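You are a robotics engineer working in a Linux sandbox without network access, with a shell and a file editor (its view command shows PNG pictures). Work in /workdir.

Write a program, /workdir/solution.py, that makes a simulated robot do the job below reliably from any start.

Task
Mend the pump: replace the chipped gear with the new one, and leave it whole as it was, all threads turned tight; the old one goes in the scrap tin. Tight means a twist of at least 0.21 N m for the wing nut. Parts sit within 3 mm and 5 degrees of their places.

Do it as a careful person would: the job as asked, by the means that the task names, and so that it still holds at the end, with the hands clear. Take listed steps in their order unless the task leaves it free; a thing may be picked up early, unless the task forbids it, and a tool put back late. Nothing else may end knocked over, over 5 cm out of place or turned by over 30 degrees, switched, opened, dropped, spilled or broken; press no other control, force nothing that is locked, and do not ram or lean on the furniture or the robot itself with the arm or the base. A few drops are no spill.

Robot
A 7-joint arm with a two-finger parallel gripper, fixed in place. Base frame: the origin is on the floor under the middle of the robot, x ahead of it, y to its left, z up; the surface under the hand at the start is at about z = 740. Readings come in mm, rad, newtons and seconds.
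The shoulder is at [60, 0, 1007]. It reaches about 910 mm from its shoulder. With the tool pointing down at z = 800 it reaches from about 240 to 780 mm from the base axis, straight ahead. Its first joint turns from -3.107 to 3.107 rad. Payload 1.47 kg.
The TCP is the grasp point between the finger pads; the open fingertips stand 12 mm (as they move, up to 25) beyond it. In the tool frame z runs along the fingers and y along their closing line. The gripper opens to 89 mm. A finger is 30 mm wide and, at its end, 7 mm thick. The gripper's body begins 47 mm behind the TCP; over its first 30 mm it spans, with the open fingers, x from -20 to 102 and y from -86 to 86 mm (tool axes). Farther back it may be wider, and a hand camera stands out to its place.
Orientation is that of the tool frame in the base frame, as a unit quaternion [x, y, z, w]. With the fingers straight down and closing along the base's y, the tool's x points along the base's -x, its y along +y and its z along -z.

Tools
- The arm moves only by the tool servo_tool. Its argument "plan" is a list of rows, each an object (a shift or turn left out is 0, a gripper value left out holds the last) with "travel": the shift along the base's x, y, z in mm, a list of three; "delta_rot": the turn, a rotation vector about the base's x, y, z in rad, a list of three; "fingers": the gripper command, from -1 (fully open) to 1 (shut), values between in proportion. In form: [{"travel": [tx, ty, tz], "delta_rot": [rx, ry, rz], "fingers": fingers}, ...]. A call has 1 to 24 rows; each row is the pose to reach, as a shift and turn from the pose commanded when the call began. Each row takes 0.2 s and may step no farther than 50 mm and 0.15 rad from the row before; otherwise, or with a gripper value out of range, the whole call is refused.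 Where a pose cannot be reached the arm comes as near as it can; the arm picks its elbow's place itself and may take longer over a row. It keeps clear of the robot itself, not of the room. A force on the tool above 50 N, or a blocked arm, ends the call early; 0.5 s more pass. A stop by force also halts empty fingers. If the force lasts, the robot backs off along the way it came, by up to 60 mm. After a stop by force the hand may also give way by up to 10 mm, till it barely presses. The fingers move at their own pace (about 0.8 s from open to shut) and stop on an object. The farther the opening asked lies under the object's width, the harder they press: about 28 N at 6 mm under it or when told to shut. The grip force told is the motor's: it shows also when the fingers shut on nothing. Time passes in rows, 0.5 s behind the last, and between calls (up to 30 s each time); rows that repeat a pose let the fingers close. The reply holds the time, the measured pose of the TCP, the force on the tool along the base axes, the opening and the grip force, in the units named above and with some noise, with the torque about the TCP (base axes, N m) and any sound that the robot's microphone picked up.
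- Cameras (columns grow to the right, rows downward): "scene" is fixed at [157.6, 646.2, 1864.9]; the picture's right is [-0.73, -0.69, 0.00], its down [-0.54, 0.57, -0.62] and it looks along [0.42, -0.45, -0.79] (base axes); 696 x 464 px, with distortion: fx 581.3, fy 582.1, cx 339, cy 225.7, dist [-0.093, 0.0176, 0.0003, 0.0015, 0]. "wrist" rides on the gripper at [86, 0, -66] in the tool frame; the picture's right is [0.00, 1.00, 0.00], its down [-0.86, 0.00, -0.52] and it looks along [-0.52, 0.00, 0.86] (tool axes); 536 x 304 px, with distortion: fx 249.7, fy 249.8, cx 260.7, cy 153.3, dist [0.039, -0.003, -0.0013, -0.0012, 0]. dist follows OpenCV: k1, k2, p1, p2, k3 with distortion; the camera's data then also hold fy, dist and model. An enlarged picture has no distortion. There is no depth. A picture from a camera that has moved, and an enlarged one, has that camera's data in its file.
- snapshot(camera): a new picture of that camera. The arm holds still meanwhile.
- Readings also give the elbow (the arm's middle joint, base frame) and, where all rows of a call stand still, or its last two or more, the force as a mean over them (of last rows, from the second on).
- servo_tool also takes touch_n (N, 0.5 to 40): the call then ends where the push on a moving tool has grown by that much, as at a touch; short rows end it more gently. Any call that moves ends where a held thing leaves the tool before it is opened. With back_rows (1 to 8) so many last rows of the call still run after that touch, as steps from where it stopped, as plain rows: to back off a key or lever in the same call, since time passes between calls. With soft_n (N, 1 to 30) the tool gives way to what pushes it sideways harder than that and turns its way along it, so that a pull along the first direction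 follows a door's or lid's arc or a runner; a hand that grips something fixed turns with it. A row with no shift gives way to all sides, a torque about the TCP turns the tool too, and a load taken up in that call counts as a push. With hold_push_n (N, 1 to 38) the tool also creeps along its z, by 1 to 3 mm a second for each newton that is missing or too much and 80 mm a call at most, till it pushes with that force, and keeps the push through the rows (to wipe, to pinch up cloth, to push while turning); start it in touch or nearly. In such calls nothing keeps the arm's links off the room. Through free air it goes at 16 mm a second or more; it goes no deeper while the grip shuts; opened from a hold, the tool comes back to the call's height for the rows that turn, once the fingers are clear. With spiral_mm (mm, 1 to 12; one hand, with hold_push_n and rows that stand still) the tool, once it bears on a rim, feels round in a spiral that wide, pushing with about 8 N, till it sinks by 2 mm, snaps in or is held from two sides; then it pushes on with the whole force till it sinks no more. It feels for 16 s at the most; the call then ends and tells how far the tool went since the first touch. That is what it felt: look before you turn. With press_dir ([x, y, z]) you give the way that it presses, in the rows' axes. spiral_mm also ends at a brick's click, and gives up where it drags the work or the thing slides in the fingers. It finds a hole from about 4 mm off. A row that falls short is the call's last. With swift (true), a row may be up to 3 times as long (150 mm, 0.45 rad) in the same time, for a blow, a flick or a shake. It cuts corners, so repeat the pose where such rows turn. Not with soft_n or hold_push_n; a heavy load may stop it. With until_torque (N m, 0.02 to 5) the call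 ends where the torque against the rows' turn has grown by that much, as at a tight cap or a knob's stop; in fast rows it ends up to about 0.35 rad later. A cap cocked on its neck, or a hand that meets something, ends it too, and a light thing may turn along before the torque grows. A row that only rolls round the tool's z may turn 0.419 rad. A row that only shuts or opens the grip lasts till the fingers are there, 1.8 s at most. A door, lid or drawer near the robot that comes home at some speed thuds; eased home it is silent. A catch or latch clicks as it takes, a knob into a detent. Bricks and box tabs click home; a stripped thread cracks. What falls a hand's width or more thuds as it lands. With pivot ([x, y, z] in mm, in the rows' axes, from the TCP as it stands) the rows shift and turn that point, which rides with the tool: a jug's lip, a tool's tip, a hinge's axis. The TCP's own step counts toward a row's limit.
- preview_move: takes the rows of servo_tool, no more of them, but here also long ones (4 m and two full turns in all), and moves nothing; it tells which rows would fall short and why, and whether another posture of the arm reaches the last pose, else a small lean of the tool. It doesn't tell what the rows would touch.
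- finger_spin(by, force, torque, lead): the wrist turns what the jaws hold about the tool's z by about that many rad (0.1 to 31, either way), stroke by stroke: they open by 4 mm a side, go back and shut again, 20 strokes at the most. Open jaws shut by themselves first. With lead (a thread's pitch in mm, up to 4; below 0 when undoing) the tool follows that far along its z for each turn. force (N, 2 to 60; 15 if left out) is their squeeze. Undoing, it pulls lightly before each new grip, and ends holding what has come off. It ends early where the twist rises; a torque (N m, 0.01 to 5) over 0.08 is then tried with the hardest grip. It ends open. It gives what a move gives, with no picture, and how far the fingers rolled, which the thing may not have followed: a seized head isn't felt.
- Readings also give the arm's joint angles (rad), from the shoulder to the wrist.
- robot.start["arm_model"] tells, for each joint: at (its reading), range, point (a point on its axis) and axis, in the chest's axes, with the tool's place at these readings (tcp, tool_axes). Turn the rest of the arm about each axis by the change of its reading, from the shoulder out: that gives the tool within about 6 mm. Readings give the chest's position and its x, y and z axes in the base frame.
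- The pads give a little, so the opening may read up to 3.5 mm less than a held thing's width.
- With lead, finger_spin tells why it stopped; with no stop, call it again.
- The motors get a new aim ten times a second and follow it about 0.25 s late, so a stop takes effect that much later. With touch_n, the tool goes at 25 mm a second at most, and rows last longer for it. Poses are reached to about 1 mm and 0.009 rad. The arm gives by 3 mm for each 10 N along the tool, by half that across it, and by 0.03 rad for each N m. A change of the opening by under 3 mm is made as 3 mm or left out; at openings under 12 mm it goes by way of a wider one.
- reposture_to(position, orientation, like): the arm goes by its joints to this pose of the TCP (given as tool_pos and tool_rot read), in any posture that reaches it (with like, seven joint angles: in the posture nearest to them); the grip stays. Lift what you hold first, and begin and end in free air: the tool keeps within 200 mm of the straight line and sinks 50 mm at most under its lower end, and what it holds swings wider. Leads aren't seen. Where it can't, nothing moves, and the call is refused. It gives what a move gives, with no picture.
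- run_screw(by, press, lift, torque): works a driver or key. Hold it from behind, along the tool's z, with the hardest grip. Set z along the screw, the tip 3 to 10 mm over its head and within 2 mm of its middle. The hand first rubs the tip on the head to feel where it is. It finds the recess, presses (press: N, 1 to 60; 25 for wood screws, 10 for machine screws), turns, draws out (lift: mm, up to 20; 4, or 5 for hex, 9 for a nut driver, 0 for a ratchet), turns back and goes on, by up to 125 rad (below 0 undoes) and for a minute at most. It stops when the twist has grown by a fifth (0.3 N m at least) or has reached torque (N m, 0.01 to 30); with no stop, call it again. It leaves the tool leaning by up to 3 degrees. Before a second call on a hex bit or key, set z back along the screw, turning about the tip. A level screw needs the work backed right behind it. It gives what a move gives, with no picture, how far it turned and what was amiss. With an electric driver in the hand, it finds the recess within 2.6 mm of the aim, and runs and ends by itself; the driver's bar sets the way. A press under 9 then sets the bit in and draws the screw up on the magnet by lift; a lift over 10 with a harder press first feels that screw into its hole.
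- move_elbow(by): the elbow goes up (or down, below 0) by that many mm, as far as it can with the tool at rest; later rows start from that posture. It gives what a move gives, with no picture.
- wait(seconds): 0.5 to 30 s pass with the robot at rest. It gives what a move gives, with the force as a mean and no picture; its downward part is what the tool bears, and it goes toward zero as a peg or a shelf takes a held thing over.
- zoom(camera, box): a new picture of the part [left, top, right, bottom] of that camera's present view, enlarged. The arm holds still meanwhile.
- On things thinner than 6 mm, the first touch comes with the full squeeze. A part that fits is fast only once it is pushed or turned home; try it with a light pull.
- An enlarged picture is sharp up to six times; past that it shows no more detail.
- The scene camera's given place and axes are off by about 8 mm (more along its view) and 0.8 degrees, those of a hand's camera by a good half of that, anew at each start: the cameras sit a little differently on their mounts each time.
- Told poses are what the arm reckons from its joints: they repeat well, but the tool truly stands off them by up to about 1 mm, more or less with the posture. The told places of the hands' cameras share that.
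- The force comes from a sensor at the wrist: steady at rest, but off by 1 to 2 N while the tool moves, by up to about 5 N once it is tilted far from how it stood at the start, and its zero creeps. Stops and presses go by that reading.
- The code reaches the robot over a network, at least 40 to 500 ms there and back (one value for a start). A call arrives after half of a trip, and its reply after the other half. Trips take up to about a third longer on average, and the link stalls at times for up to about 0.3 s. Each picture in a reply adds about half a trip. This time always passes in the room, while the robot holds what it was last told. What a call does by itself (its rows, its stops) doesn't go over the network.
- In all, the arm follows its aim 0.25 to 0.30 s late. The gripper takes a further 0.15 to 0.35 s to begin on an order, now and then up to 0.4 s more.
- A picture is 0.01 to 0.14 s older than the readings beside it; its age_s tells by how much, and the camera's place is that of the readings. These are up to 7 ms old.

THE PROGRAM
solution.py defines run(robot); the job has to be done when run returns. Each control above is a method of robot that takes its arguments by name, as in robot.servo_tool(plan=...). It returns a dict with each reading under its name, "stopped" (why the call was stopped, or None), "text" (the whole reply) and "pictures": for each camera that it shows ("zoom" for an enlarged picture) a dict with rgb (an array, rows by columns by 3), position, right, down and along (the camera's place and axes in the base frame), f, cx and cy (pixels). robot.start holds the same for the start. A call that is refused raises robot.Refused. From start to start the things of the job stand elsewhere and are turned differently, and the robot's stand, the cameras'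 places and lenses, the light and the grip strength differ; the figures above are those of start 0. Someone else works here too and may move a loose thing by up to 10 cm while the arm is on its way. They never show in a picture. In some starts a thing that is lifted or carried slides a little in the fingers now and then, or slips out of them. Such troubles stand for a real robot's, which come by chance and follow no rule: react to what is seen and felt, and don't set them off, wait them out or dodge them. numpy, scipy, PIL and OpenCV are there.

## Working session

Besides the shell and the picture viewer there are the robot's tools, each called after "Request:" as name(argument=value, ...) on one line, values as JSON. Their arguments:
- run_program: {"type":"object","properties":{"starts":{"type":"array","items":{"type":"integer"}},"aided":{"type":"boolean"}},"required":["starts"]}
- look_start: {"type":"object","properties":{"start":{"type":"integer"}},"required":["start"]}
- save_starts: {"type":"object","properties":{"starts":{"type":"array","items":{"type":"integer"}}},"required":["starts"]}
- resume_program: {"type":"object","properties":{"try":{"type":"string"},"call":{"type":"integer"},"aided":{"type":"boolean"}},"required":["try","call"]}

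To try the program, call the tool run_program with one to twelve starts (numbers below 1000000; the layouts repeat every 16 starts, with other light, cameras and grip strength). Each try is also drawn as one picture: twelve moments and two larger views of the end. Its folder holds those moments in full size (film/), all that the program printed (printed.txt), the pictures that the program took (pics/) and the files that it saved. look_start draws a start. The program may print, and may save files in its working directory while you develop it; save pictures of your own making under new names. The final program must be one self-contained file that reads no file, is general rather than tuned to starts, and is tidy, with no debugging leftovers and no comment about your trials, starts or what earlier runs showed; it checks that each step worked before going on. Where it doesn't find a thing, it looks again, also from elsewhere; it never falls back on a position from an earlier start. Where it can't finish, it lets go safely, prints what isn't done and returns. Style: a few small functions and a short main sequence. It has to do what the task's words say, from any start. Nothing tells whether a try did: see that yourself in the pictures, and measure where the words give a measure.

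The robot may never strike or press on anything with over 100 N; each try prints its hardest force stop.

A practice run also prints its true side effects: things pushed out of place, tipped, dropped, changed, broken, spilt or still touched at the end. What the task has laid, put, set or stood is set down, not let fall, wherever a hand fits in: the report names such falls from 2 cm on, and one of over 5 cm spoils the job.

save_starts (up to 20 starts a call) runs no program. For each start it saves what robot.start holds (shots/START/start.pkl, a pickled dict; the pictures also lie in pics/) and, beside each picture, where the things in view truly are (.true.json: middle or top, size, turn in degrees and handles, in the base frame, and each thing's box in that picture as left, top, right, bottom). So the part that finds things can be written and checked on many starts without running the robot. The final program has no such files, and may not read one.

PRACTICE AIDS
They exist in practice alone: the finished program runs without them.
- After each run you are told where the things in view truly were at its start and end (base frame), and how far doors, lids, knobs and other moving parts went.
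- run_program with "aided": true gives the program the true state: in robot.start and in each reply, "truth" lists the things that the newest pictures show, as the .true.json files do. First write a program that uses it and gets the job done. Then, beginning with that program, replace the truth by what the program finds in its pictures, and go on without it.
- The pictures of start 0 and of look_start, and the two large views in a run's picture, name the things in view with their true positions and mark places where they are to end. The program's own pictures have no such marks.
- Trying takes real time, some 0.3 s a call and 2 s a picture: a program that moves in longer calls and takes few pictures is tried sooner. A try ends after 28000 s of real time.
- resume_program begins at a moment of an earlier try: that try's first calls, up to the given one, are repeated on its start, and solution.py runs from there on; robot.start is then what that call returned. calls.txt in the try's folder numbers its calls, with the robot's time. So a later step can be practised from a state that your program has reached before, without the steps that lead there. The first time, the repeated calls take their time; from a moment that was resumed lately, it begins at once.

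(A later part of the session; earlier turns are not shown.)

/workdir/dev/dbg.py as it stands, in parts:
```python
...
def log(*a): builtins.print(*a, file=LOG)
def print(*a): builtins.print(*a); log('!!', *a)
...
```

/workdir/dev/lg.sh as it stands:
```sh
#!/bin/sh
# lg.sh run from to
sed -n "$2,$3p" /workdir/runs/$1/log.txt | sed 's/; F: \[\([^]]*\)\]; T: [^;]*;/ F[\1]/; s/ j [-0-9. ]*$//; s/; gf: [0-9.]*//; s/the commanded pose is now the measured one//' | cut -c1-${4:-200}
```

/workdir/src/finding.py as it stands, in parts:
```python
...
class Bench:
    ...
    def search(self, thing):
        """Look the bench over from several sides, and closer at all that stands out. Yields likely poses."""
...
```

```bash
cd /workdir; dev/lg.sh 021_start81 269 580 200 | grep -v 'RECOG 0.[01]\|zoom'; echo; python - <<'E'
import re,glob,numpy as np
for f in sorted(glob.glob('runs/021_start*/log.txt')):
    L=open(f).read().split('\n')
    for a,b in zip(L,L[1:]):
        if 'OFF' in b:
            F=np.array(re.search(r'F: \[([^\]]*)\]',a)[1].split(','),float); off=float(b.split()[1])
            if np.linalg.norm(F)<3.3 and off>2: print(f[5:16],a[:110],b)
E
```

```text
===== take_off cover
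#202   449.2; p: [570.1, 278.4, 900.7] F[0.3, -0.2, -0.2] gap: 18.8 yaw -103 lean 0
#203   454.0; p: [634.6, 230.1, 906.5] F[0.3, -0.3, -0.1] gap: 88.8 yaw 0 lean 0
    REFINE1f 0.57 pump at [634.9 230.2 783.4] yaw 90.1 tilt 0.0 | err [-0.1  0.2 -0.6] yaw -90.0 tilt 0
    PUMP pump at [634.9 230.2 783.4] yaw 90.1 tilt 0.0 | err [-0.1  0.2 -0.6] yaw -90.0 tilt 0 [-0.1  1.   0.2] gear 0.0
#205   457.9; p: [635.2, 230.4, 953.3] F[0.2, -0.1, -0.2] gap: 88.8 yaw -90 lean 0
    REFINE1f 0.56 cover at [634.9 230.2 803.4] yaw 90.1 tilt 0.0 | err [-0.1  0.2 -0.6] yaw -90.0 tilt 0
#207   460.9; p: [634.3, 230.1, 889.4] F[0.2, -0.4, -0.1] gap: 73.9 yaw -90 lean 0
#208   462.7; p: [635.1, 230.2, 854.9] F[0.4, -0.2, -0.2] gap: 73.9 yaw -90 lean 0
    REFINE2f 0.53 cover at [635.1 230.  803.4] yaw 90.1 tilt 0.0 | err [ 0.1 -0.  -0.6] yaw -90.0 tilt 0
#210   464.6; p: [635.6, 228.8, 845.0] F[0.4, -0.2, 0.0] gap: 73.9 yaw -90 lean 0
#211  {'touch_n': 5} 466.8; p: [635.6, 229.6, 816.8] F[0.5, -0.3, 0.1] gap: 73.9 yaw -90 lean 0
#212   469.2; p: [635.5, 229.6, 817.1] F[0.2, -0.3, 0.0] gap: 58.1 yaw -90 lean 0
#213  {'touch_n': 12} 472.8; p: [635.7, 229.5, 883.3] F[0.4, -0.3, -2.0] gap: 58.1 yaw -90 lean 0
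#214   473.9; p: [635.7, 229.5, 908.2] F[0.7, -0.2, -1.3] gap: 58.1 yaw -90 lean 0
    INHAND [ 0.1 -0.1 24. ] pitch 0.0 cover at [635.6 229.7 894.2] yaw 90.0 tilt 0.3 | err [-0.4 -0.3 -0.8] yaw -90.0 tilt 0
    SPOT [456. -56. 747.] 0.0s
#216   476.8; p: [516.1, 39.1, 896.9] F[0.4, -0.2, -0.3] gap: 2.3; stopped in row 7: the held thing left the tool;  yaw -90 lean 0
!! Setback: the cover slipped out of the fingers.
#217   478.7; p: [516.4, 39.2, 937.7] F[0.5, -0.4, -0.1] gap: 18.2 yaw -90 lean 0
#218   482.8; p: [634.5, 231.7, 907.4] F[0.4, -0.2, -0.1] gap: 88.8 yaw -51 lean 0
    OFF 1.7 [-0.4  1.5  0.8]
    REFINE1f 0.54 pump at [634.8 230.5 783.4] yaw 90.0 tilt 0.0 | err [-0.2  0.5 -0.6] yaw -90.0 tilt 0
    PUMP pump at [634.8 230.5 783.4] yaw 90.0 tilt 0.0 | err [-0.2  0.5 -0.6] yaw -90.0 tilt 0 [-0.1  1.   0.2] gear 17.6
#220   485.9; p: [447.3, 55.1, 1007.6] F[0.4, -0.1, -0.2] gap: 88.8 yaw -12 lean 0
    RECOG 0.57 cover [591. 105. 747.] [(0.57, 6), (0.57, 6), (0.49, 6), (0.49, 6)] 0.6s cover at [595.2  89.2 765.2] yaw 117.8 tilt 6.3 | err [ 1.2  0.2 -3.8] yaw -62.0 tilt 6
#223   491.8; p: [595.2, 89.9, 915.3] F[0.0, -0.3, 0.1] gap: 88.4 yaw -142 lean 0
    REFINE1 0.69 cover at [594.   88.6 767.2] yaw 117.9 tilt 6.1 | err [ 0.  -0.4 -1.8] yaw -62.0 tilt 6
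    RECOG 0.69 cover [595.  89. 749.] [(0.69, 6), (0.62, 6), (0.32, 0), (0.16, 5)] 0.7s cover at [594.   88.6 767.2] yaw 117.9 tilt 6.1 | err [ 0.  -0.4 -1.8] yaw -62.0 tilt 6
#225   498.1; p: [613.7, 60.1, 850.3] F[0.3, -0.4, -0.4] gap: 73.6 yaw -63 lean 23
#226   499.3; p: [605.4, 70.9, 818.3] F[0.4, -0.2, -0.4] gap: 73.6 yaw -63 lean 24
    REFINE2 0.62 cover at [594.5  88.4 767.6] yaw 118.1 tilt 6.3 | err [ 0.5 -0.6 -1.4] yaw -62.0 tilt 6
    RECOG 0.66 cover [594.  89. 751.] [(0.66, 5), (0.66, 5), (0.57, 6), (0.57, 6)] 0.5s cover at [594.6  88.3 767.4] yaw 118.1 tilt 6.0 | err [ 0.6 -0.7 -1.6] yaw -62.0 tilt 6
#228   501.7; p: [603.5, 74.3, 810.1] F[0.7, -0.4, -0.4] gap: 73.6 yaw -62 lean 23
#229  {'touch_n': 5} 502.9; p: [603.4, 74.8, 808.9] F[0.4, 0.0, -0.7] gap: 73.6; stopped in row 2: touch; online yaw -62 lean 23
!! Setback: something is in the way at the cover.
#230   504.8; p: [612.6, 61.3, 846.3] F[0.5, 0.0, -0.5] gap: 88.4 yaw -62 lean 23
#231   508.1; p: [430.0, 131.0, 1050.9] F[0.6, -0.2, -0.2] gap: 88.8 yaw -63 lean 0
#232 reposture_to  510.5; p: [429.8, 129.9, 1050.5] F[0.5, -0.2, -0.2] gap: 88.4 yaw -63 lean 0
#233   516.0; p: [582.7, 204.9, 944.0] F[0.4, -0.2, -0.1] gap: 88.8 yaw 115 lean 0
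#234   518.6; p: [635.1, 230.4, 906.7] F[0.4, -0.2, -0.1] gap: 88.8 yaw -309 lean 0
    REFINE1f 0.59 pump at [634.9 230.1 783.4] yaw 90.2 tilt 0.0 | err [-0.1  0.1 -0.6] yaw -90.0 tilt 0
    PUMP pump at [634.9 230.1 783.4] yaw 90.2 tilt 0.0 | err [-0.1  0.1 -0.6] yaw -90.0 tilt 0 [-0.1  1.   0.2] gear -18.2
#236   524.7; p: [607.7, 134.8, 914.0] F[0.8, 0.0, -0.3] gap: 88.8 yaw -485 lean 0
#237   527.9; p: [594.1, 88.6, 917.7] F[0.3, -0.2, -0.2] gap: 88.4 yaw -38 lean 0
    REFINE1 0.67 cover at [594.5  88.3 766.5] yaw 117.9 tilt 6.0 | err [ 0.5 -0.7 -2.5] yaw -62.0 tilt 6
    RECOG 0.67 cover [594.  88. 751.] [(0.67, 5), (0.67, 5), (0.59, 6), (0.59, 6)] 0.6s cover at [594.5  88.3 766.4] yaw 117.9 tilt 6.0 | err [ 0.5 -0.7 -2.6] yaw -62.0 tilt 6
#239   532.7; p: [613.0, 58.5, 849.6] F[0.2, -0.2, -0.5] gap: 73.6 yaw -63 lean 23
#240   533.9; p: [605.6, 70.2, 817.4] F[0.3, -0.2, -0.6] gap: 73.6 yaw -63 lean 23
    REFINE2 0.66 cover at [594.5  88.1 767.2] yaw 118.1 tilt 6.3 | err [ 0.5 -0.9 -1.8] yaw -62.0 tilt 6
    RECOG 0.67 cover [595.  88. 750.] [(0.67, 6), (0.67, 6), (0.6, 6), (0.6, 6)] 0.5s cover at [594.5  88.1 767.3] yaw 118.1 tilt 6.1 | err [ 0.5 -0.9 -1.7] yaw -62.0 tilt 6
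#242   536.2; p: [605.0, 73.0, 809.1] F[0.3, -0.3, -0.7] gap: 73.6 yaw -63 lean 23
#243  {'touch_n': 5} 538.3; p: [601.0, 80.0, 793.3] F[-0.1, 0.1, -0.2] gap: 73.6; stopped in row 6: touch; online yaw -63 lean 23
!! Setback: something is in the way at the cover.
#244   540.3; p: [610.0, 66.8, 830.3] F[0.6, -0.2, -0.7] gap: 88.8 yaw -63 lean 23
#245   545.4; p: [635.6, 231.4, 907.6] F[0.3, -0.2, -0.4] gap: 88.8 yaw -180 lean 0
    OFF 1.8 [0.7 1.3 1. ]
    REFINE1f 0.58 pump at [634.7 230.2 783.4] yaw 90.0 tilt 0.0 | err [-0.3  0.2 -0.6] yaw -90.0 tilt 0
    PUMP pump at [634.7 230.2 783.4] yaw 90.0 tilt 0.0 | err [-0.3  0.2 -0.6] yaw -90.0 tilt 0 [-0.1  1.   0.2] gear 17.7
#247   549.4; p: [595.1, 89.5, 917.3] F[0.3, -0.4, -0.6] gap: 88.8 yaw -270 lean 0
    REFINE1 0.67 cover at [594.2  88.9 766.8] yaw 118.0 tilt 6.7 | err [ 0.2 -0.1 -2.2] yaw -62.0 tilt 6
    RECOG 0.67 cover [594.  88. 751.] [(0.67, 6), (0.67, 6), (0.6, 6), (0.6, 6)] 0.5s cover at [594.2  88.9 766.6] yaw 118.0 tilt 6.5 | err [ 0.2 -0.1 -2.4] yaw -62.0 tilt 6
#249   554.2; p: [615.1, 61.2, 849.7] F[0.4, -0.3, -0.7] gap: 73.6 yaw -243 lean 24
#250   555.9; p: [608.0, 72.4, 818.8] F[0.4, -0.1, -0.6] gap: 73.6 yaw -243 lean 24
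    OFF 2.2 [1.3 1.2 1.2]
    REFINE2 0.48 cover at [594.2  89.4 767.7] yaw 118.1 tilt 7.1 | err [ 0.2  0.4 -1.3] yaw -62.0 tilt 6
    RECOG 0.51 cover [594.  89. 750.] [(0.51, 6), (0.48, 6), (0.16, 5), (0.16, 4)] 0.5s cover at [594.   89.7 767.5] yaw 117.9 tilt 6.7 | err [ 0.   0.7 -1.5] yaw -62.0 tilt 6
#252   559.0; p: [604.3, 76.7, 809.9] F[0.3, -0.3, -0.6] gap: 73.6 yaw -243 lean 23
    OFF 1.6 [0.3 1.5 0.4]
#253  {'touch_n': 5} 561.2; p: [600.1, 84.4, 790.3] F[0.4, -0.1, -0.4] gap: 73.6; stopped in row 6: touch; online yaw -243 lean 23
!! Setback: something is in the way at the cover.
#254   563.2; p: [609.3, 72.1, 827.8] F[0.3, -0.3, -0.8] gap: 88.8 yaw -243 lean 23
    OFF 3.2 [1.2 2.7 1.2]
#255   568.8; p: [624.7, 168.7, 899.8] F[0.4, -0.3, -0.4] gap: 88.8 yaw -94 lean 0
#256   572.2; p: [634.8, 230.3, 906.2] F[0.4, -0.3, -0.2] gap: 88.8 yaw -0 lean 0
    REFINE1f 0.57 pump at [635.  230.  783.4] yaw 90.0 tilt 0.0 | err [-0.  -0.  -0.6] yaw -90.0 tilt 0
    PUMP pump at [635.  230.  783.4] yaw 90.0 tilt 0.0 | err [-0.  -0.  -0.6] yaw -90.0 tilt 0 [-0.1  1.   0.2] gear 17.7
#258   576.2; p: [594.0, 89.1, 917.2] F[0.7, -0.3, -0.2] gap: 88.8 yaw -90 lean 0
    REFINE1 0.71 cover at [594.1  88.4 767.3] yaw 118.1 tilt 6.7 | err [ 0.1 -0.6 -1.7] yaw -62.0 tilt 6
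    RECOG 0.71 cover [594.  89. 750.] [(0.71, 6), (0.71, 6), (0.63, 7), (0.63, 7)] 0.5s cover at [594.1  88.4 767.2] yaw 118.1 tilt 6.7 | err [ 0.1 -0.6 -1.8] yaw -62.0 tilt 6
#260   581.6; p: [615.5, 59.3, 849.7] F[0.4, -0.2, -0.6] gap: 73.6 yaw -63 lean 23
#261   582.6; p: [608.1, 70.0, 818.2] F[0.4, -0.4, -0.8] gap: 73.6 yaw -63 lean 23
    REFINE2 0.67 cover at [594.4  88.4 767.4] yaw 118.1 tilt 6.4 | err [ 0.4 -0.6 -1.6] yaw -62.0 tilt 6
    RECOG 0.68 cover [594.  88. 751.] [(0.68, 6), (0.68, 6), (0.58, 7), (0.58, 7)] 0.5s cover at [594.4  88.3 767.4] yaw 118.1 tilt 6.0 | err [ 0.4 -0.7 -1.6] yaw -62.0 tilt 6
#263   584.9; p: [604.8, 73.5, 808.4] F[0.4, -0.4, -0.4] gap: 73.6 yaw -63 lean 23
#264  {'touch_n': 5} 587.0; p: [600.4, 80.9, 789.8] F[0.4, -0.1, -0.6] gap: 73.6; stopped in row 6: touch; online yaw -63 lean 24
!! Setback: something is in the way at the cover.
#265   589.0; p: [610.0, 68.7, 826.8] F[0.5, -0.3, -0.6] gap: 88.8 yaw -63 lean 23
    OFF 1.5 [0.7 1.3 0.4]
#266   592.0; p: [635.5, 231.4, 907.3] F[0.4, -0.2, -0.5] gap: 88.8 yaw -51 lean 0
    OFF 1.7 [0.5 1.4 0.6]
    REFINE1f 0.54 pump at [634.6 230.5 783.4] yaw 89.9 tilt 0.0 | err [-0.4  0.5 -0.6] yaw -90.0 tilt 0
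    PUMP pump at [634.6 230.5 783.4] yaw 89.9 tilt 0.0 | err [-0.4  0.5 -0.6] yaw -90.0 tilt 0 [-0.1  1.   0.2] gear 17.6
#268   596.1; p: [594.9, 89.0, 917.9] F[0.5, 0.0, -0.2] gap: 88.8 yaw -142 lean 0
    REFINE1 0.68 cover at [593.9  88.3 767.4] yaw 117.9 tilt 6.1 | err [-0.1 -0.7 -1.6] yaw -62.0 tilt 6
    RECOG 0.68 cover [594.  88. 751.] [(0.68, 6), (0.68, 6), (0.62, 6), (0.62, 6)] 0.5s cover at [593.9  88.3 767.4] yaw 117.9 tilt 6.1 | err [-0.1 -0.7 -1.6] yaw -62.0 tilt 6
#270   602.1; p: [615.0, 59.8, 850.8] F[0.4, -0.3, -0.5] gap: 73.6 yaw -63 lean 24
    OFF 1.6 [0.8 1.2 0.6]
#271   603.9; p: [607.6, 70.4, 819.2] F[0.3, -0.3, -0.6] gap: 73.6 yaw -63 lean 24
    OFF 1.8 [1.3 0.3 1.2]
    REFINE2 0.67 cover at [594.3  88.4 767.7] yaw 118.1 tilt 5.8 | err [ 0.3 -0.6 -1.3] yaw -62.0 tilt 6
    RECOG 0.68 cover [594.  88. 751.] [(0.68, 5), (0.68, 5), (0.6, 7), (0.6, 7)] 0.4s cover at [594.3  88.4 767.4] yaw 118.1 tilt 6.0 | err [ 0.3 -0.6 -1.6] yaw -62.0 tilt 6
#273   606.8; p: [605.5, 73.9, 810.0] F[0.4, -0.2, -0.4] gap: 73.6 yaw -62 lean 24
    OFF 1.7 [1.3 0.6 0.9]
#274  {'touch_n': 5} 608.8; p: [599.2, 81.8, 787.4] F[0.3, -0.3, -0.5] gap: 73.6 yaw -62 lean 24
#275   610.8; p: [599.8, 82.2, 787.7] F[0.4, -0.5, -0.5] gap: 58.1 yaw -62 lean 24
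#276  {'touch_n': 12} 612.1; p: [600.1, 81.4, 796.2] F[0.2, -0.1, -2.5] gap: 58.1 yaw -62 lean 24
    OFF 1.6 [1.1 0.1 1.1]
#277   613.2; p: [599.6, 81.9, 820.1] F[0.2, -0.3, -2.9] gap: 58.1 yaw -62 lean 24
    INHAND [-6.   0.2 30.6] pitch 28.6 cover at [595.5  88.3 799.6] yaw 118.2 tilt 5.7 | err [ 0.5 -0.7 -1.4] yaw -62.0 tilt 6
    SPOT [416. -86. 747.] 0.0s
#279   619.4; p: [407.8, -89.6, 822.8] F[0.6, -0.3, -2.4] gap: 58.1 yaw -150 lean 28
#280   620.4; p: [408.4, -89.5, 795.6] F[0.5, -0.2, -1.9] gap: 58.1 yaw -150 lean 29
#281  {'touch_n': 3} 623.5; p: [409.1, -89.0, 768.6] F[-0.1, -0.3, -0.6] gap: 58.1; stopped in row 11: touch; online yaw -150 lean 28
#282   625.5; p: [393.3, -97.6, 800.5] F[0.2, -0.6, -0.6] gap: 74.2 yaw -150 lean 29
===== scrap chipped gear
#283   629.8; p: [430.5, 131.3, 1050.3] F[0.3, -0.1, -0.4] gap: 74.2 yaw -150 lean 0
#284 reposture_to  631.3; p: [430.2, 130.0, 1049.6] F[0.3, -0.2, -0.3] gap: 74.2 yaw -150 lean 0
#285   634.7; p: [739.7, -19.5, 955.7] F[0.4, 0.0, -0.3] gap: 88.4 yaw -90 lean 0
    REFINE1 0.60 scrap tin at [740.2 -19.2 766. ] yaw 90.1 tilt 0.0 | err [ 0.2  0.8 -1. ] yaw -90.0 tilt 0
#287   638.7; p: [634.5, 231.0, 906.9] F[0.3, -0.1, -0.4] gap: 88.4 yaw -0 lean 0
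    REFINE1f 0.57 pump at [634.9 230.2 783.4] yaw 90.0 tilt 0.0 | err [-0.1  0.2 -0.6] yaw -90.0 tilt 0
    PUMP pump at [634.9 230.2 783.4] yaw 90.0 tilt 0.0 | err [-0.1  0.2 -0.6] yaw -90.0 tilt 0 [-0.1  1.   0.2] gear 17.9
#289   644.9; p: [634.9, 218.5, 927.6] F[0.4, 0.1, -0.1] gap: 88.4 yaw 177 lean 0
#290   648.1; p: [635.0, 212.6, 937.6] F[0.4, 0.1, -0.5] gap: 88.4 yaw -270 lean 0
    REFINE1f 0.49 chipped gear at [635.2 212.5 787.4] yaw 108.2 tilt 0.0 | err [ 0.2 -0.5 -0.6] yaw -72.0 tilt 0
#292   651.5; p: [634.9, 212.9, 890.0] F[0.2, -0.2, -0.3] gap: 26.1 yaw -270 lean 0
#293   652.7; p: [634.9, 212.2, 855.4] F[0.3, 0.0, -0.2] gap: 26.1 yaw -270 lean 0
    REFINE2f 0.50 chipped gear at [635.4 212.7 787.4] yaw 108.3 tilt 0.0 | err [ 0.4 -0.3 -0.6] yaw -72.0 tilt 0
#295   654.4; p: [635.5, 212.5, 845.5] F[0.3, -0.2, -0.1] gap: 26.1 yaw -270 lean 0
#296  {'touch_n': 5} 656.3; p: [635.3, 212.5, 821.1] F[0.3, 0.0, 0.0] gap: 26.1 yaw -270 lean 0
#297   657.9; p: [635.1, 212.6, 820.8] F[0.4, -0.1, -0.2] gap: 9.9 yaw -270 lean 0
#298  {'touch_n': 12} 660.3; p: [635.2, 213.3, 856.9] F[0.2, -0.1, -1.8] gap: 9.9 yaw -270 lean 0
#299   661.4; p: [634.5, 212.3, 880.8] F[0.0, 0.1, -2.2] gap: 9.9 yaw -270 lean 0
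    OFF 1.7 [-0.9 -0.4 -1.3]
    INHAND [ 0.5 -0.8 53. ] pitch 0.0 chipped gear at [635.3 211.8 849.8] yaw 108.6 tilt 0.1 | err [-0.7 -0.2  0.8] yaw -72.0 tilt 0
#301   667.5; p: [740.4, -19.1, 956.0] F[0.4, 0.0, -1.3] gap: 9.9 yaw -90 lean 0
#302   668.6; p: [740.4, -19.1, 956.1] F[0.1, -0.1, -1.8] gap: 9.9 yaw -90 lean 0
    REFINE1 0.55 scrap tin at [740.3 -19.2 766.1] yaw 90.1 tilt 0.0 | err [ 0.3  0.8 -0.9] yaw -90.0 tilt 0
#304   675.1; p: [738.9, -18.5, 883.1] F[0.2, -0.1, -2.1] gap: 9.9 yaw -270 lean 0
#305   676.1; p: [739.8, -18.5, 855.4] F[0.5, 0.2, -0.5] gap: 9.9 yaw -270 lean 0
    OFF 2.3 [0.3 0.2 2.3]
#306   677.3; p: [739.4, -18.9, 825.4] F[0.2, -0.1, -1.7] gap: 9.9 yaw -270 lean 0
#307  {'touch_n': 3} 679.6; p: [740.1, -19.0, 810.7] F[0.0, -0.1, -0.2] gap: 9.9; stopped in row 8: touch; online yaw -270 lean 0
#308   681.6; p: [739.0, -19.0, 846.7] F[0.1, 0.1, -0.5] gap: 26.1 yaw -270 lean 0
#309   684.0; p: [741.2, -19.7, 930.5] F[0.1, -0.1, -0.2] gap: 88.8 yaw -270 lean 0
    REFINE1f 0.50 chipped gear at [740.1 -20.2 779.7] yaw 107.9 tilt 0.0 | err [ 0.1 -1.2  1.7] yaw -72.0 tilt 0
===== put_on new gear
#311   690.0; p: [669.6, 148.9, 914.2] F[0.2, -0.2, -0.4] gap: 88.8 yaw -447 lean 0
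#312   693.2; p: [635.4, 230.4, 907.0] F[0.1, 0.0, -0.2] gap: 88.8 yaw 0 lean 0
    REFINE1f 0.59 pump at [635.2 230.2 783.4] yaw 90.0 tilt 0.0 | err [ 0.2  0.2 -0.6] yaw -90.0 tilt 0
    PUMP pump at [635.2 230.2 783.4] yaw 90.0 tilt 0.0 | err [ 0.2  0.2 -0.6] yaw -90.0 tilt 0 [-0.1  1.   0.2] gear 17.8
#314   699.2; p: [579.7, 120.4, 917.3] F[0.2, -0.1, -0.2] gap: 88.8 yaw 177 lean 0
#315   702.5; p: [553.0, 67.6, 922.8] F[0.1, -0.1, -0.2] gap: 88.8 yaw -270 lean 0
    REFINE1 0.04 new gear at [554.1  66.2 772.3] yaw 14.9 tilt 25.6 | err [ 4.1 30.2 -0.7] yaw 106.0 tilt 27
#317   709.5; p: [504.8, 75.6, 981.6] F[0.3, -0.2, -0.4] gap: 88.8 yaw -448 lean 0
#318   712.5; p: [483.8, 79.4, 1008.1] F[0.3, -0.2, -0.3] gap: 88.8 yaw -9 lean 0
    RECOG 0.42 new gear [565.  50. 747.] [(0.42, 26), (0.16, 88), (0.14, 30), (0.13, 135)] 0.7s new gear at [550.7  35.7 771.1] yaw 73.3 tilt 26.4 | err [ 0.7 -0.3 -1.9] yaw 106.0 tilt 27
    RECOG 0.42 new gear [538.  44. 747.] [(0.42, 26), (0.16, 97), (0.14, 29), (0.13, 134)] 0.6s new gear at [551.1  35.5 770.4] yaw 73.0 tilt 26.4 | err [ 1.1 -0.5 -2.6] yaw 106.0 tilt 27
    RECOG 0.21 new gear [635. 200. 793.] [(0.21, 131), (0.15, 90), (0.15, 87), (0.12, 132)] 1.0s 
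    RECOG 0.21 new gear [740.   6. 755.] [(0.4, 0), (0.39, 0), (0.21, 88), (0.19, 93)] 1.0s 
#336   740.2; p: [531.0, 49.1, 947.2] F[0.1, -0.2, -0.4] gap: 88.8 yaw 169 lean 0
#337   743.2; p: [551.2, 35.1, 920.4] F[0.1, -0.2, -0.3] gap: 88.8 yaw -270 lean 0
    REFINE1 0.59 new gear at [550.1  35.6 772.9] yaw 73.1 tilt 26.1 | err [ 0.1 -0.4 -0.1] yaw 106.0 tilt 27
    RECOG 0.60 new gear [551.  36. 749.] [(0.6, 25), (0.59, 153), (0.59, 26), (0.19, 24)] 0.7s new gear at [550.1  35.6 772.9] yaw 37.0 tilt 25.8 | err [ 0.1 -0.4 -0.1] yaw 106.0 tilt 27
#339   748.1; p: [593.4, 22.8, 865.5] F[0.0, -0.2, -0.9] gap: 25.7 yaw -269 lean 26
#340   749.2; p: [578.8, 26.8, 834.3] F[0.1, 0.1, -0.7] gap: 25.7 yaw -269 lean 26
    REFINE2 0.59 new gear at [550.5  36.1 772.4] yaw 73.4 tilt 26.4 | err [ 0.5  0.1 -0.6] yaw 106.0 tilt 27
    RECOG 0.62 new gear [550.  36. 751.] [(0.62, 26), (0.62, 26), (0.18, 27), (0.14, 134)] 0.9s new gear at [550.8  35.6 773. ] yaw 73.3 tilt 26.5 | err [ 0.8 -0.4 -0. ] yaw 106.0 tilt 27
#342   751.8; p: [574.8, 29.1, 824.3] F[0.1, -0.3, -0.5] gap: 25.7 yaw -269 lean 26
#343  {'touch_n': 5} 753.7; p: [565.2, 32.4, 802.9] F[0.2, -0.1, -0.5] gap: 25.7 yaw -269 lean 26
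#344   755.4; p: [564.9, 31.6, 803.3] F[0.5, 0.0, -0.4] gap: 9.9 yaw -269 lean 26
#345  {'touch_n': 12} 756.5; p: [564.7, 32.3, 810.7] F[-0.2, 0.0, -2.3] gap: 9.9 yaw -269 lean 26
#346   757.5; p: [564.2, 32.7, 835.5] F[0.0, 0.3, -2.4] gap: 9.9 yaw -268 lean 26
    INHAND [ 0.4 -0.7 54.7] pitch 0.0 new gear at [550.9  36.5 805.8] yaw 73.6 tilt 26.4 | err [-0.1  0.5 -0.2] yaw 107.0 tilt 27
#348   762.3; p: [634.7, 212.6, 921.7] F[0.1, -0.3, -1.8] gap: 9.9 yaw -270 lean 0
    INHAND [ 0.2  0.3 55.8] pitch 0.0 new gear at [634.5 212.6 887.9] yaw 71.9 tilt 0.3 | err [-0.5 -0.4 -0.1] yaw 108.0 tilt 0
#350   764.0; p: [635.6, 212.0, 917.7] F[0.1, -0.4, -1.8] gap: 9.9 yaw -270 lean 0
#351  {'touch_n': 4} 769.1; p: [635.7, 211.9, 840.2] F[-0.3, -0.1, -0.5] gap: 9.9; stopped in row 22: touch; online yaw -270 lean 0
#352  {'touch_n': 4} 770.4; p: [635.5, 212.1, 840.0] F[-0.6, 0.2, -0.5] gap: 9.9; stopped in row 3: touch; online yaw -270 lean 0
#353  {'hold_push_n': 8, 'spiral_mm': 3} 785.4; p: [634.8, 215.8, 834.1] F[0.5, -0.4, -1.9] gap: 9.9; the tool went since the first touch: [-1.0, 3.7, -5.7]; stopped in row 2: it sank and bears again,
#354  {'touch_n': 4} 787.0; p: [635.5, 215.8, 827.6] F[0.0, -0.4, -0.1] gap: 9.9; stopped in row 4: touch; online yaw -269 lean 0
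#355  {'hold_push_n': 4} 791.6; p: [635.5, 215.8, 827.6] F[0.3, -2.2, 3.4] gap: 9.9 yaw -269 lean 0
#356  {'touch_n': 4} 793.0; p: [635.4, 215.8, 827.6] F[0.8, -0.9, 0.7] gap: 9.9; stopped in row 3: touch; online yaw -269 lean 0
#357  {'hold_push_n': 8, 'spiral_mm': 3} 799.9; p: [633.4, 214.1, 828.0] F[1.9, -0.4, -1.9] gap: 9.9; the tool went since the first touch: [-1.8, -1.8, 0.2]; stopped in row 2: it sank and bears again,
#358  {'touch_n': 4} 801.2; p: [633.9, 214.4, 827.9] F[1.0, -0.2, -0.5] gap: 9.9; stopped in row 2: touch; online yaw -269 lean 1
#359  {'hold_push_n': 4} 805.8; p: [634.1, 214.0, 827.1] F[1.6, 1.2, 1.9] gap: 9.9 yaw -269 lean 1
#360  {'touch_n': 4} 807.0; p: [634.2, 214.0, 826.9] F[1.4, 0.6, 0.7] gap: 9.9; stopped in row 2: touch; online yaw -269 lean 1
#361   810.0; p: [632.6, 214.9, 862.4] F[0.1, -0.2, -1.8] gap: 9.9 yaw -269 lean 1
    OFF 1.8 [-1.5  0.9 -0.5]
!! Setback: the new gear doesn't go in.
    SPOT [596. -66. 747.] 0.0s
#362   813.3; p: [595.0, -66.0, 848.5] F[-0.2, -0.5, -1.7] gap: 9.6 yaw -330 lean 0
#363   814.3; p: [594.5, -65.0, 820.7] F[0.1, -0.1, -1.8] gap: 9.6 yaw -330 lean 0
    OFF 1.8 [-1.5  0.8 -0.5]
#364  {'touch_n': 3} 816.0; p: [595.3, -65.2, 813.7] F[-0.3, 0.2, -0.4] gap: 9.6; stopped in row 4: touch; online yaw -330 lean 0
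#365   818.2; p: [594.1, -65.5, 850.0] F[0.1, -0.2, -0.6] gap: 25.1 yaw -330 lean 0
    OFF 2.0 [-1.9  0.3  0.3]
#366   823.8; p: [619.2, 121.0, 900.8] F[0.1, -0.2, -0.4] gap: 25.1 yaw -155 lean 0
    OFF 1.6 [-1.4  0.7 -0.2]
#367   828.6; p: [634.5, 230.9, 907.1] F[-0.1, 0.0, -0.5] gap: 88.8 yaw -52 lean 0
    REFINE1f 0.55 pump at [634.6 230.3 783.4] yaw 90.0 tilt 0.0 | err [-0.4  0.3 -0.6] yaw -90.0 tilt 0
    PUMP pump at [634.6 230.3 783.4] yaw 90.0 tilt 0.0 | err [-0.4  0.3 -0.6] yaw -90.0 tilt 0 [-0.1  1.   0.2] gear 12.4
#369   834.7; p: [606.7, 31.0, 923.0] F[0.2, 0.1, -0.4] gap: 88.8 yaw 125 lean 0
#370   837.9; p: [594.0, -64.8, 930.1] F[0.1, 0.1, -0.4] gap: 88.8 yaw -322 lean 0
    REFINE1f 0.38 new gear at [591.6 -67.4 779.9] yaw 5.7 tilt 0.0 | err [-2.4 -1.4  5.9] yaw 42.0 tilt 0
    RECOG 0.60 new gear [595. -65. 758.] [(0.6, 0), (0.6, 0), (0.29, 22), (0.15, 24)] 0.7s new gear at [593.6 -65.9 773.4] yaw 5.7 tilt 0.0 | err [-0.4  0.1 -0.6] yaw 42.0 tilt 0
#372   841.9; p: [592.5, -65.5, 876.1] F[0.1, -0.2, -0.4] gap: 26.4 yaw -319 lean 0
#373   843.1; p: [592.1, -65.8, 841.5] F[0.4, -0.3, -0.3] gap: 26.4 yaw -319 lean 0
    OFF 1.5 [-1.5  0.1  0.4]
    REFINE2 0.60 new gear at [593.7 -66.  773.7] yaw 5.7 tilt 0.0 | err [-0.3  0.  -0.3] yaw 42.0 tilt 0
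    RECOG 0.61 new gear [594. -66. 751.] [(0.61, 0), (0.61, 0), (0.16, 27), (0.09, 23)] 0.8s new gear at [593.9 -65.8 773.3] yaw 5.7 tilt 0.0 | err [-0.1  0.2 -0.7] yaw 42.0 tilt 0
#375   845.7; p: [592.4, -65.8, 831.5] F[0.0, -0.2, -0.3] gap: 26.4 yaw -319 lean 0
#376  {'touch_n': 5} 847.7; p: [592.3, -65.0, 807.4] F[0.0, -0.1, -0.2] gap: 26.4 yaw -318 lean 0
    OFF 1.7 [-1.4  1.  -0.1]
#377   849.3; p: [592.4, -65.2, 807.6] F[0.2, -0.3, -0.1] gap: 9.9 yaw -319 lean 0
#378  {'touch_n': 12} 850.5; p: [593.0, -65.3, 815.8] F[0.3, -0.2, -1.9] gap: 9.9 yaw -319 lean 0
#379   851.5; p: [592.5, -65.1, 840.0] F[-0.1, -0.2, -1.9] gap: 9.9 yaw -318 lean 1
    OFF 1.5 [-1.2  0.9 -0.5]
    INHAND [-0.9  0.  55.3] pitch 0.0 new gear at [592.8 -64.6 806.7] yaw 5.9 tilt 0.6 | err [-0.2  0.4 -0.3] yaw 42.0 tilt 1
#381   855.8; p: [633.5, 211.5, 923.0] F[0.0, -0.2, -1.8] gap: 9.9 yaw -294 lean 0
    OFF 1.5 [-0.7  0.1  1.3]
    INHAND [-1.  -0.3 56.6] pitch 0.0 new gear at [634.  212.2 888.4] yaw 30.1 tilt 0.2 | err [ 0.   0.2 -0.6] yaw 66.0 tilt 1
#383   857.4; p: [632.6, 212.6, 918.6] F[0.1, 0.0, -1.7] gap: 9.9 yaw -294 lean 0
    OFF 1.9 [-1.3  1.1  0.6]
#384  {'touch_n': 4} 862.5; p: [633.8, 211.8, 840.7] F[0.6, -0.4, -1.5] gap: 9.9; stopped in row 22: touch; online yaw -294 lean 0
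#385  {'touch_n': 4} 863.7; p: [634.3, 212.1, 839.9] F[0.1, -0.1, -0.1] gap: 9.9; stopped in row 2: touch; online yaw -294 lean 0
#386  {'hold_push_n': 8, 'spiral_mm': 3} 875.4; p: [635.0, 212.6, 821.0] F[-0.1, -0.9, -0.3] gap: 9.9; the tool went since the first touch: [1.0, 0.6, -19.2]; stopped in row 2: it sank and bears again
#387  {'touch_n': 4} 876.7; p: [634.7, 212.6, 821.0] F[-0.7, -0.7, -0.1] gap: 9.9; stopped in row 2: touch; online yaw -295 lean 1
#388   878.9; p: [635.0, 213.1, 856.7] F[0.4, -0.2, -0.5] gap: 26.1 yaw -295 lean 1
#389   884.6; p: [635.1, 226.6, 902.8] F[-0.3, 0.3, -0.4] gap: 26.1 yaw -474 lean 0
#390   888.2; p: [635.0, 230.4, 906.6] F[0.0, -0.3, -0.4] gap: 88.4 yaw -51 lean 0
    REFINE1f 0.54 pump at [634.7 230.2 783.4] yaw 90.0 tilt 0.0 | err [-0.3  0.2 -0.6] yaw -90.0 tilt 0
    PUMP pump at [634.7 230.2 783.4] yaw 90.0 tilt 0.0 | err [-0.3  0.2 -0.6] yaw -90.0 tilt 0 [-0.1  1.   0.2] gear 12.2
#392   894.2; p: [635.2, 218.1, 928.1] F[0.0, 0.0, -0.3] gap: 88.4 yaw 128 lean 0
#393   897.4; p: [634.8, 212.1, 936.9] F[0.0, -0.1, -0.5] gap: 88.4 yaw -318 lean 0
    REFINE1f 0.67 new gear at [634.8 212.9 787.4] yaw 104.9 tilt 0.0 | err [-0.2 -0.1 -0.6] yaw 69.0 tilt 0
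===== put_on cover
#395   903.7; p: [634.6, 223.0, 919.1] F[0.1, -0.2, -0.4] gap: 88.4 yaw -495 lean 0
#396   908.2; p: [634.7, 230.0, 906.8] F[0.0, -0.1, -0.4] gap: 88.4 yaw 0 lean 0

021_start72 #96   187.3; p: [634.4, 333.2, 843.3]; F: [-2.2, 1.6, 1.5]; T: [-0.05, 0.0, -0.03]; gap: 3.2; gf: 25.0 yaw -41     OFF 2.1 [-1.   1.3  1.3]
021_start72 #102   207.7; p: [634.5, 333.6, 844.2]; F: [-2.6, 0.6, 1.1]; T: [0.04, -0.07, -0.03]; gap: 3.2; gf: 25.5 yaw -     OFF 2.2 [-0.9  1.7  0.9]
021_start72 #110   224.5; p: [634.3, 333.4, 845.4]; F: [-2.3, 1.4, 1.1]; T: [0.03, 0.04, -0.03]; gap: 3.2; gf: 25.0 yaw -5     OFF 2.2 [-1.1  1.5  1.1]
021_start80 #455   993.9; p: [584.6, 197.1, 1118.4]; F: [0.4, -0.1, 0.0]; T: [0.0, 0.07, 0.0]; gap: 88.3; gf: 0.1 yaw -89      OFF 2.2 [ 0.1 -0.5 -2.1]
021_start81 #250   555.9; p: [608.0, 72.4, 818.8]; F: [0.4, -0.1, -0.6]; T: [0.05, 0.07, 0.0]; gap: 73.6; gf: 0.1 yaw -243     OFF 2.2 [1.3 1.2 1.2]
021_start81 #254   563.2; p: [609.3, 72.1, 827.8]; F: [0.3, -0.3, -0.8]; T: [0.11, 0.06, -0.01]; gap: 88.8; gf: 0.1 yaw -2     OFF 3.2 [1.2 2.7 1.2]
021_start81 #305   676.1; p: [739.8, -18.5, 855.4]; F: [0.5, 0.2, -0.5]; T: [-0.04, 0.03, 0.0]; gap: 9.9; gf: 27.4 yaw -27     OFF 2.3 [0.3 0.2 2.3]
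021_start82 #304  {'until_torque': 0.15} 653.3; p: [585.2, 225.8, 844.1]; F: [2.0, -2.5, -0.7]; T: [-0.14, -0.1, 0.02]; ga     OFF 2.6 [ 1.  -2.4 -0.4]
021_start82 #306  {'until_torque': 0.15} 660.0; p: [584.9, 226.2, 843.3]; F: [1.9, -2.3, -0.3]; T: [-0.06, -0.01, 0.02]; g     OFF 2.2 [ 0.7 -2.  -0.7]
021_start82 #308  {'until_torque': 0.15} 667.2; p: [585.4, 226.0, 842.8]; F: [1.3, -2.8, -0.7]; T: [-0.12, -0.05, 0.02]; g     OFF 2.6 [ 1.2 -2.2 -0.7]
021_start82 #318  {'until_torque': 0.15} 704.4; p: [585.0, 226.2, 840.7]; F: [2.7, -1.7, -0.3]; T: [-0.22, -0.14, 0.03]; g     OFF 2.3 [ 0.8 -2.  -0.7]
021_start82 #359  {'until_torque': 0.15} 785.6; p: [583.8, 330.8, 844.4]; F: [1.4, -2.7, -0.5]; T: [0.03, 0.02, 0.03]; gap     OFF 2.2 [ 0.4 -1.8 -1.1]
021_start84 #218   442.8; p: [691.2, 30.6, 857.6]; F: [0.0, -0.1, -1.6]; T: [0.02, 0.0, 0.0]; gap: 10.0; gf: 28.0 yaw -270     OFF 2.1 [ 0.9 -0.5  1.8]
```

```bash
cd /workdir; python - <<'E'
import re,glob,numpy as np
for f in sorted(glob.glob('runs/021_start*/log.txt')):
    L=open(f).read().split('\n'); out=[]; step=''; T=[]
    for l in L:
        if l.startswith('====='):
            if 'put_on wing' in step: out.append(T)
            step=l; T=[]
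        m=re.search(r'T: \[([^\]]*)\].* yaw (\S+)',l)
        if m and abs(float(m[1].split(',')[2]))>0.1: T.append((float(m[1].split(',')[2]),int(m[2])))
    print(f[5:16],*out,sep='\n   ')
E
grep -c OFF runs/021_start*/log.txt
```

```text
021_start72
   [(-0.11, -136), (0.11, -142), (0.16, -144), (0.13, -147), (0.18, -150), (0.2, -153), (0.22, -156), (0.26, -159), (0.3, -161), (0.34, -164), (0.35, -167)]
   [(-0.14, -103), (0.11, -105), (0.14, -108), (0.18, -111), (0.21, -114), (0.23, -116), (0.27, -119), (0.32, -122), (0.33, -125)]
021_start73
   [(0.13, -158), (0.11, -161), (0.17, -163), (0.19, -166), (0.19, -169), (0.21, -172), (0.28, -175), (0.29, -177), (0.29, -180), (0.34, -183), (0.36, -186)]
   [(-0.14, -216), (0.2, -218), (0.22, -220), (0.25, -223), (0.25, -226), (0.29, -229), (0.35, -232), (0.41, -235)]
021_start80
   [(-0.11, -103), (0.17, -106), (0.17, -109), (0.23, -111), (0.27, -114), (0.28, -117), (0.35, -120), (0.4, -123)]
   [(-0.14, -102), (0.2, -104), (0.17, -106), (0.24, -110), (0.3, -112), (0.26, -115), (0.29, -118), (0.36, -121), (0.37, -123)]
021_start81
   [(0.13, -110), (0.18, -113), (0.19, -116), (0.25, -119), (0.26, -122), (0.33, -124), (0.33, -127)]
   [(0.14, -103), (0.11, -106), (0.17, -109), (0.2, -112), (0.23, -114), (0.3, -117), (0.27, -120), (0.37, -123), (0.38, -126)]
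021_start82
   [(-0.13, -104), (0.13, -106), (0.15, -109), (0.19, -112), (0.17, -114), (0.23, -117), (0.23, -120), (0.35, -123), (0.32, -126)]
   [(-0.12, -103), (0.11, -106), (0.14, -108), (0.18, -111), (0.22, -114), (0.27, -117), (0.25, -120), (0.32, -122), (0.32, -125)]
021_start83
   [(-0.16, -110), (0.2, -112), (0.21, -115), (0.23, -118), (0.32, -120), (0.29, -123), (0.32, -126), (0.39, -129)]
   [(-0.11, -107), (0.14, -109), (0.18, -112), (0.25, -114), (0.24, -117), (0.3, -120), (0.31, -123), (0.41, -125)]
021_start84
   [(0.13, -107), (0.15, -110), (0.18, -112), (0.24, -115), (0.28, -118), (0.26, -121), (0.29, -123), (0.35, -126), (0.38, -129)]
   [(-0.13, -101), (0.16, -103), (0.17, -106), (0.21, -109), (0.21, -111), (0.22, -114), (0.28, -117), (0.27, -120), (0.35, -123), (0.34, -126)]
021_start85
   [(0.13, -109), (0.14, -111), (0.22, -114), (0.19, -117), (0.28, -120), (0.27, -123), (0.31, -125), (0.35, -128)]
   [(-0.12, -105), (0.14, -107), (0.19, -110), (0.17, -113), (0.24, -116), (0.3, -119), (0.27, -121), (0.32, -124), (0.39, -127)]
runs/021_start72/log.txt:37
runs/021_start73/log.txt:17
runs/021_start80/log.txt:13
runs/021_start81/log.txt:36
runs/021_start82/log.txt:34
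runs/021_start83/log.txt:22
runs/021_start84/log.txt:24
runs/021_start85/log.txt:24
```

View /workdir/runs/021_start73/film.png

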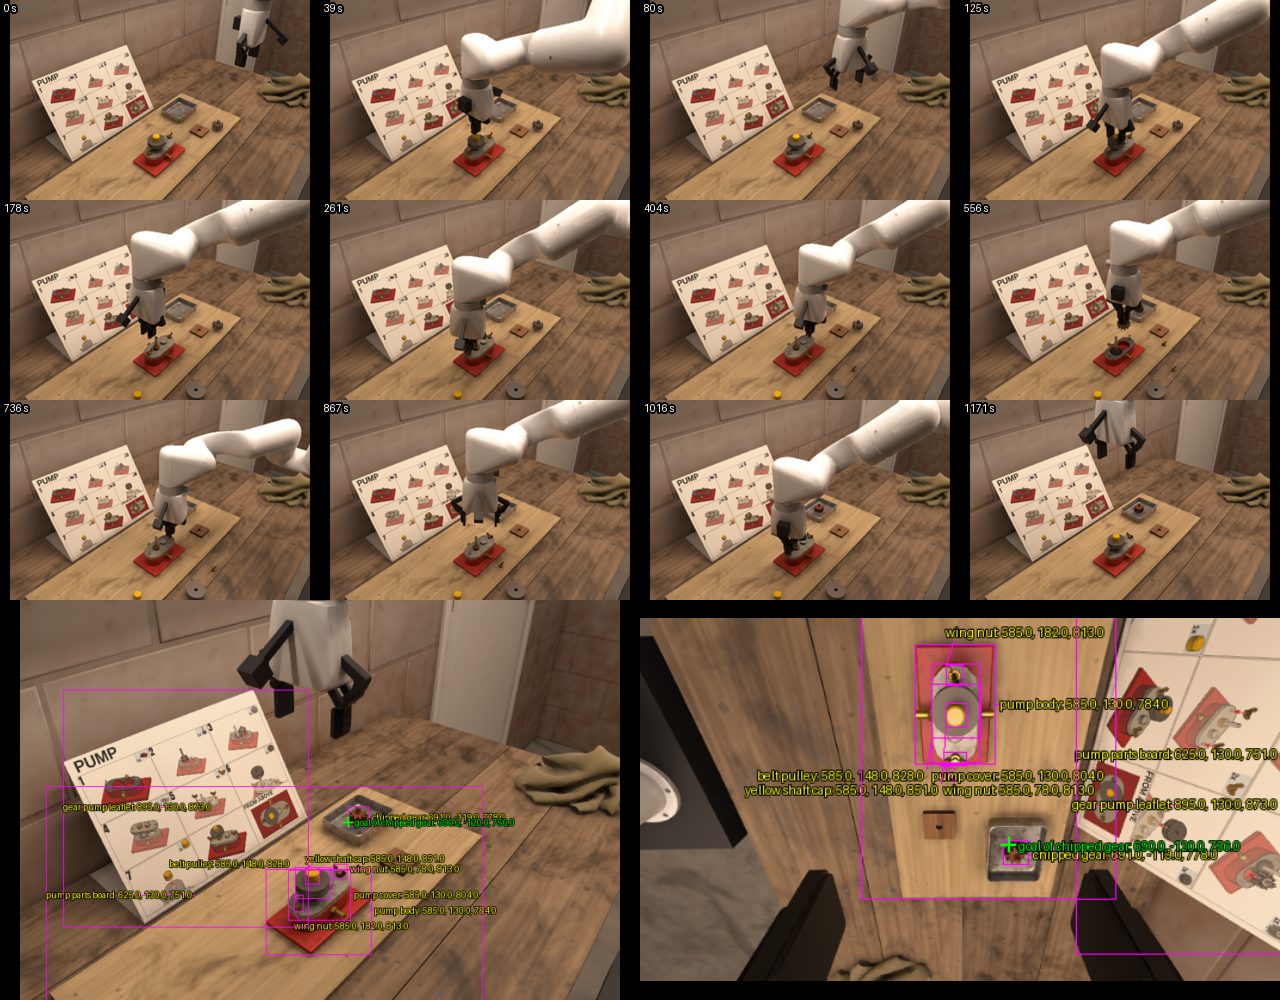

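```bash
cd /workdir; python - <<'E'
import re,glob,numpy as np
for f in sorted(glob.glob('runs/021_start*/log.txt')):
    L=open(f).read().split('\n'); out=[]
    for a,b in zip(L,L[1:]):
        if 'OFF' in b:
            F=np.array(re.search(r'F: \[([^\]]*)\]',a)[1].split(','),float); z=float(re.search(r'p: \[([^\]]*)\]',a)[1].split(',')[2]); gap=float(re.search(r'gap: ([\d.]+)',a)[1])
            if not (gap<4 and 835<z<852) and np.linalg.norm(F)<3: out.append(a.split()[0]+b[b.index('['):].replace('  ',' '))
    print(f[5:16],*out)
E
grep -n -B6 -A3 'has moved' runs/021_start7[23]/log.txt | cut -c1-220
```

```text
021_start72 #66[0.7 0.7 1.2] #68[0.2 0.6 1.8] #240[ 0.1 0.2 -1.8] #327[ 0.3 -0.3 1.7] #509[-1.  0.5 -1.2] #512[-0.5 0.2 -1.5]
021_start73
021_start80 #194[ 0.3 -0.9 1.3] #455[ 0.1 -0.5 -2.1]
021_start81 #84[0.8 0.2 1.8] #218[-0.4 1.5 0.8] #245[0.7 1.3 1. ] #250[1.3 1.2 1.2] #252[0.3 1.5 0.4] #254[1.2 2.7 1.2] #265[0.7 1.3 0.4] #266[0.5 1.4 0.6] #270[0.8 1.2 0.6] #271[1.3 0.3 1.2] #273[1.3 0.6 0.9] #276[1.1 0.1 1.1] #299[-0.9 -0.4 -1.3] #305[0.3 0.2 2.3] #361[-1.5 0.9 -0.5] #363[-1.5 0.8 -0.5] #365[-1.9 0.3 0.3] #366[-1.4 0.7 -0.2] #373[-1.5 0.1 0.4] #376[-1.4 1. -0.1] #379[-1.2 0.9 -0.5] #381[-0.7 0.1 1.3] #383[-1.3 1.1 0.6] #409[ 0.2 -0.7 -1.8]
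021_start82 #447[ 0.  0.4 -1.7]
021_start83 #69[0.2 0.6 1.5] #78[ 0.6 -0.3 1.8] #242[-0.9 0.3 -1.2] #275[-0.1 0.3 1.6] #276[0.3 0.2 1.6] #459[-0.5 0.3 -1.5]
021_start84 #46[0.6 0.6 1.8] #80[0.9 0.6 1.5] #194[1. 0.6 1.2] #218[ 0.9 -0.5 1.8] #228[ 0.4 -0.4 -1.6] #233[ 0.2 0.5 -1.5] #236[ 0.5 -0.2 -1.6] #237[-0.2 0.4 -1.7] #426[0.5 1. 1.1]
021_start85
runs/021_start72/log.txt-431-    REFINE1f 0.68 wing nut at [549.9 414.1 762.4] yaw -119.5 tilt 0.0 | err [-0.1  0.1  1.4] yaw 60.0 tilt 0
runs/021_start72/log.txt-432-#306   650.5; p: [549.7, 413.7, 858.1]; F: [0.2, 0.0, -0.2]; T: [-0.01, 0.07, -0.01]; gap: 18.8; gf: 0.1 yaw -299 lean 0 j 1.2 0.8 -0.8 1.3 0.6 1.2 2.5
runs/021_start72/log.txt-433-#307   651.5; p: [549.8, 413.4, 823.2]; F: [0.1, -0.4, -0.5]; T: [0.05, 0.04, -0.01]; gap: 18.8; gf: 0.1 yaw -299 lean 0 j 1.2 0.9 -0.8 1.4 0.6 1.1 2.4
runs/021_start72/log.txt-434-#308 zoom d072
runs/021_start72/log.txt-435-    REFINE2f 0.04 wing nut at [549.4 414.6 762.4] yaw -119.0 tilt 0.0 | err [-52.6   0.6   1.4] yaw 70.0 tilt 1
runs/021_start72/log.txt-436-    RECOG 0.27 wing nut [550. 414. 753.] [(0.28, 119), (0.27, 43), (0.18, 175), (0.18, 171)] 0.8s wing nut at [594.8 410.  761.6] yaw -89.0 tilt 43.9 | err [-7.2 -4.   0.6] yaw 70.0 tilt 1
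runs/021_start72/log.txt:437:!! Setback: the wing nut has moved.
runs/021_start72/log.txt-438-#309   654.8; p: [550.4, 413.7, 863.6]; F: [0.1, 0.3, -0.5]; T: [-0.07, 0.04, -0.01]; gap: 34.8; gf: 0.0 yaw -299 lean 0 j 1.2 0.8 -0.8 1.3 0.6 1.2 2.5
runs/021_start72/log.txt-439-#310   657.6; p: [429.4, 129.8, 1049.4]; F: [0.0, -0.1, -0.2]; T: [0.0, 0.02, -0.02]; gap: 34.8; gf: 0.1 yaw -299 lean 0 j 1.5 -0.6 -0.9 2.1 -0.4 1.4 2.8
runs/021_start72/log.txt-440-#311 reposture_to  660.3; p: [430.4, 130.0, 1050.3]; F: [0.1, -0.2, -0.3]; T: [0.01, 0.05, -0.02]; gap: 34.8; gf: 0.1 yaw -299 lean 0 j -0.1 -0.3 0.4 2.1 0.1 1.3 2.3
--
runs/021_start73/log.txt-553-#404   890.9; p: [504.6, 118.5, 858.4]; F: [-0.6, 0.1, 0.3]; T: [-0.03, -0.09, 0.01]; gap: 18.7; gf: 0.0 yaw -271 lean 0 j -0.3 0.1 0.6 2.2 -0.1 0.8 1.9
runs/021_start73/log.txt-554-#405   891.9; p: [504.6, 118.6, 823.5]; F: [-0.4, -0.1, 0.7]; T: [0.01, -0.07, 0.0]; gap: 18.7; gf: 0.0 yaw -271 lean 0 j -0.3 0.2 0.5 2.3 -0.2 0.7 2.0
runs/021_start73/log.txt-555-#406 zoom d099
runs/021_start73/log.txt-556-    REFINE2 0.05 wing nut at [505.  118.5 761.6] yaw 88.6 tilt 0.0 | err [  7.  -23.5   0.6] yaw -89.0 tilt 0
runs/021_start73/log.txt-557-    RECOG 0.55 wing nut [505. 119. 753.] [(0.55, 0), (0.43, 179), (0.43, 4), (0.33, 0)] 0.9s wing nut at [500.2 136.2 760.9] yaw 89.0 tilt 0.0 | err [ 2.2 -5.8 -0.1] yaw -89.0 tilt 0
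runs/021_start73/log.txt-558-    REFINE1 0.15 wing nut at [495.5 136.7 766.9] yaw -83.3 tilt 177.6 | err [-2.5 -5.3  5.9] yaw -89.0 tilt 0
runs/021_start73/log.txt:559:!! Setback: the wing nut has moved.
runs/021_start73/log.txt-560-#407   895.4; p: [505.4, 118.7, 863.4]; F: [-0.4, 0.1, 0.4]; T: [-0.02, -0.05, 0.0]; gap: 34.8; gf: 0.0 yaw -271 lean 0 j -0.3 0.1 0.5 2.2 -0.1 0.8 1.9
runs/021_start73/log.txt-561-#408   898.6; p: [584.3, 129.5, 906.8]; F: [-0.5, 0.2, 0.4]; T: [-0.05, -0.07, 0.01]; gap: 88.9; gf: 0.2 yaw -309 lean 0 j -0.2 0.3 0.4 1.8 -0.2 1.0 2.6
runs/021_start73/log.txt-562-#409 zoom d100
```

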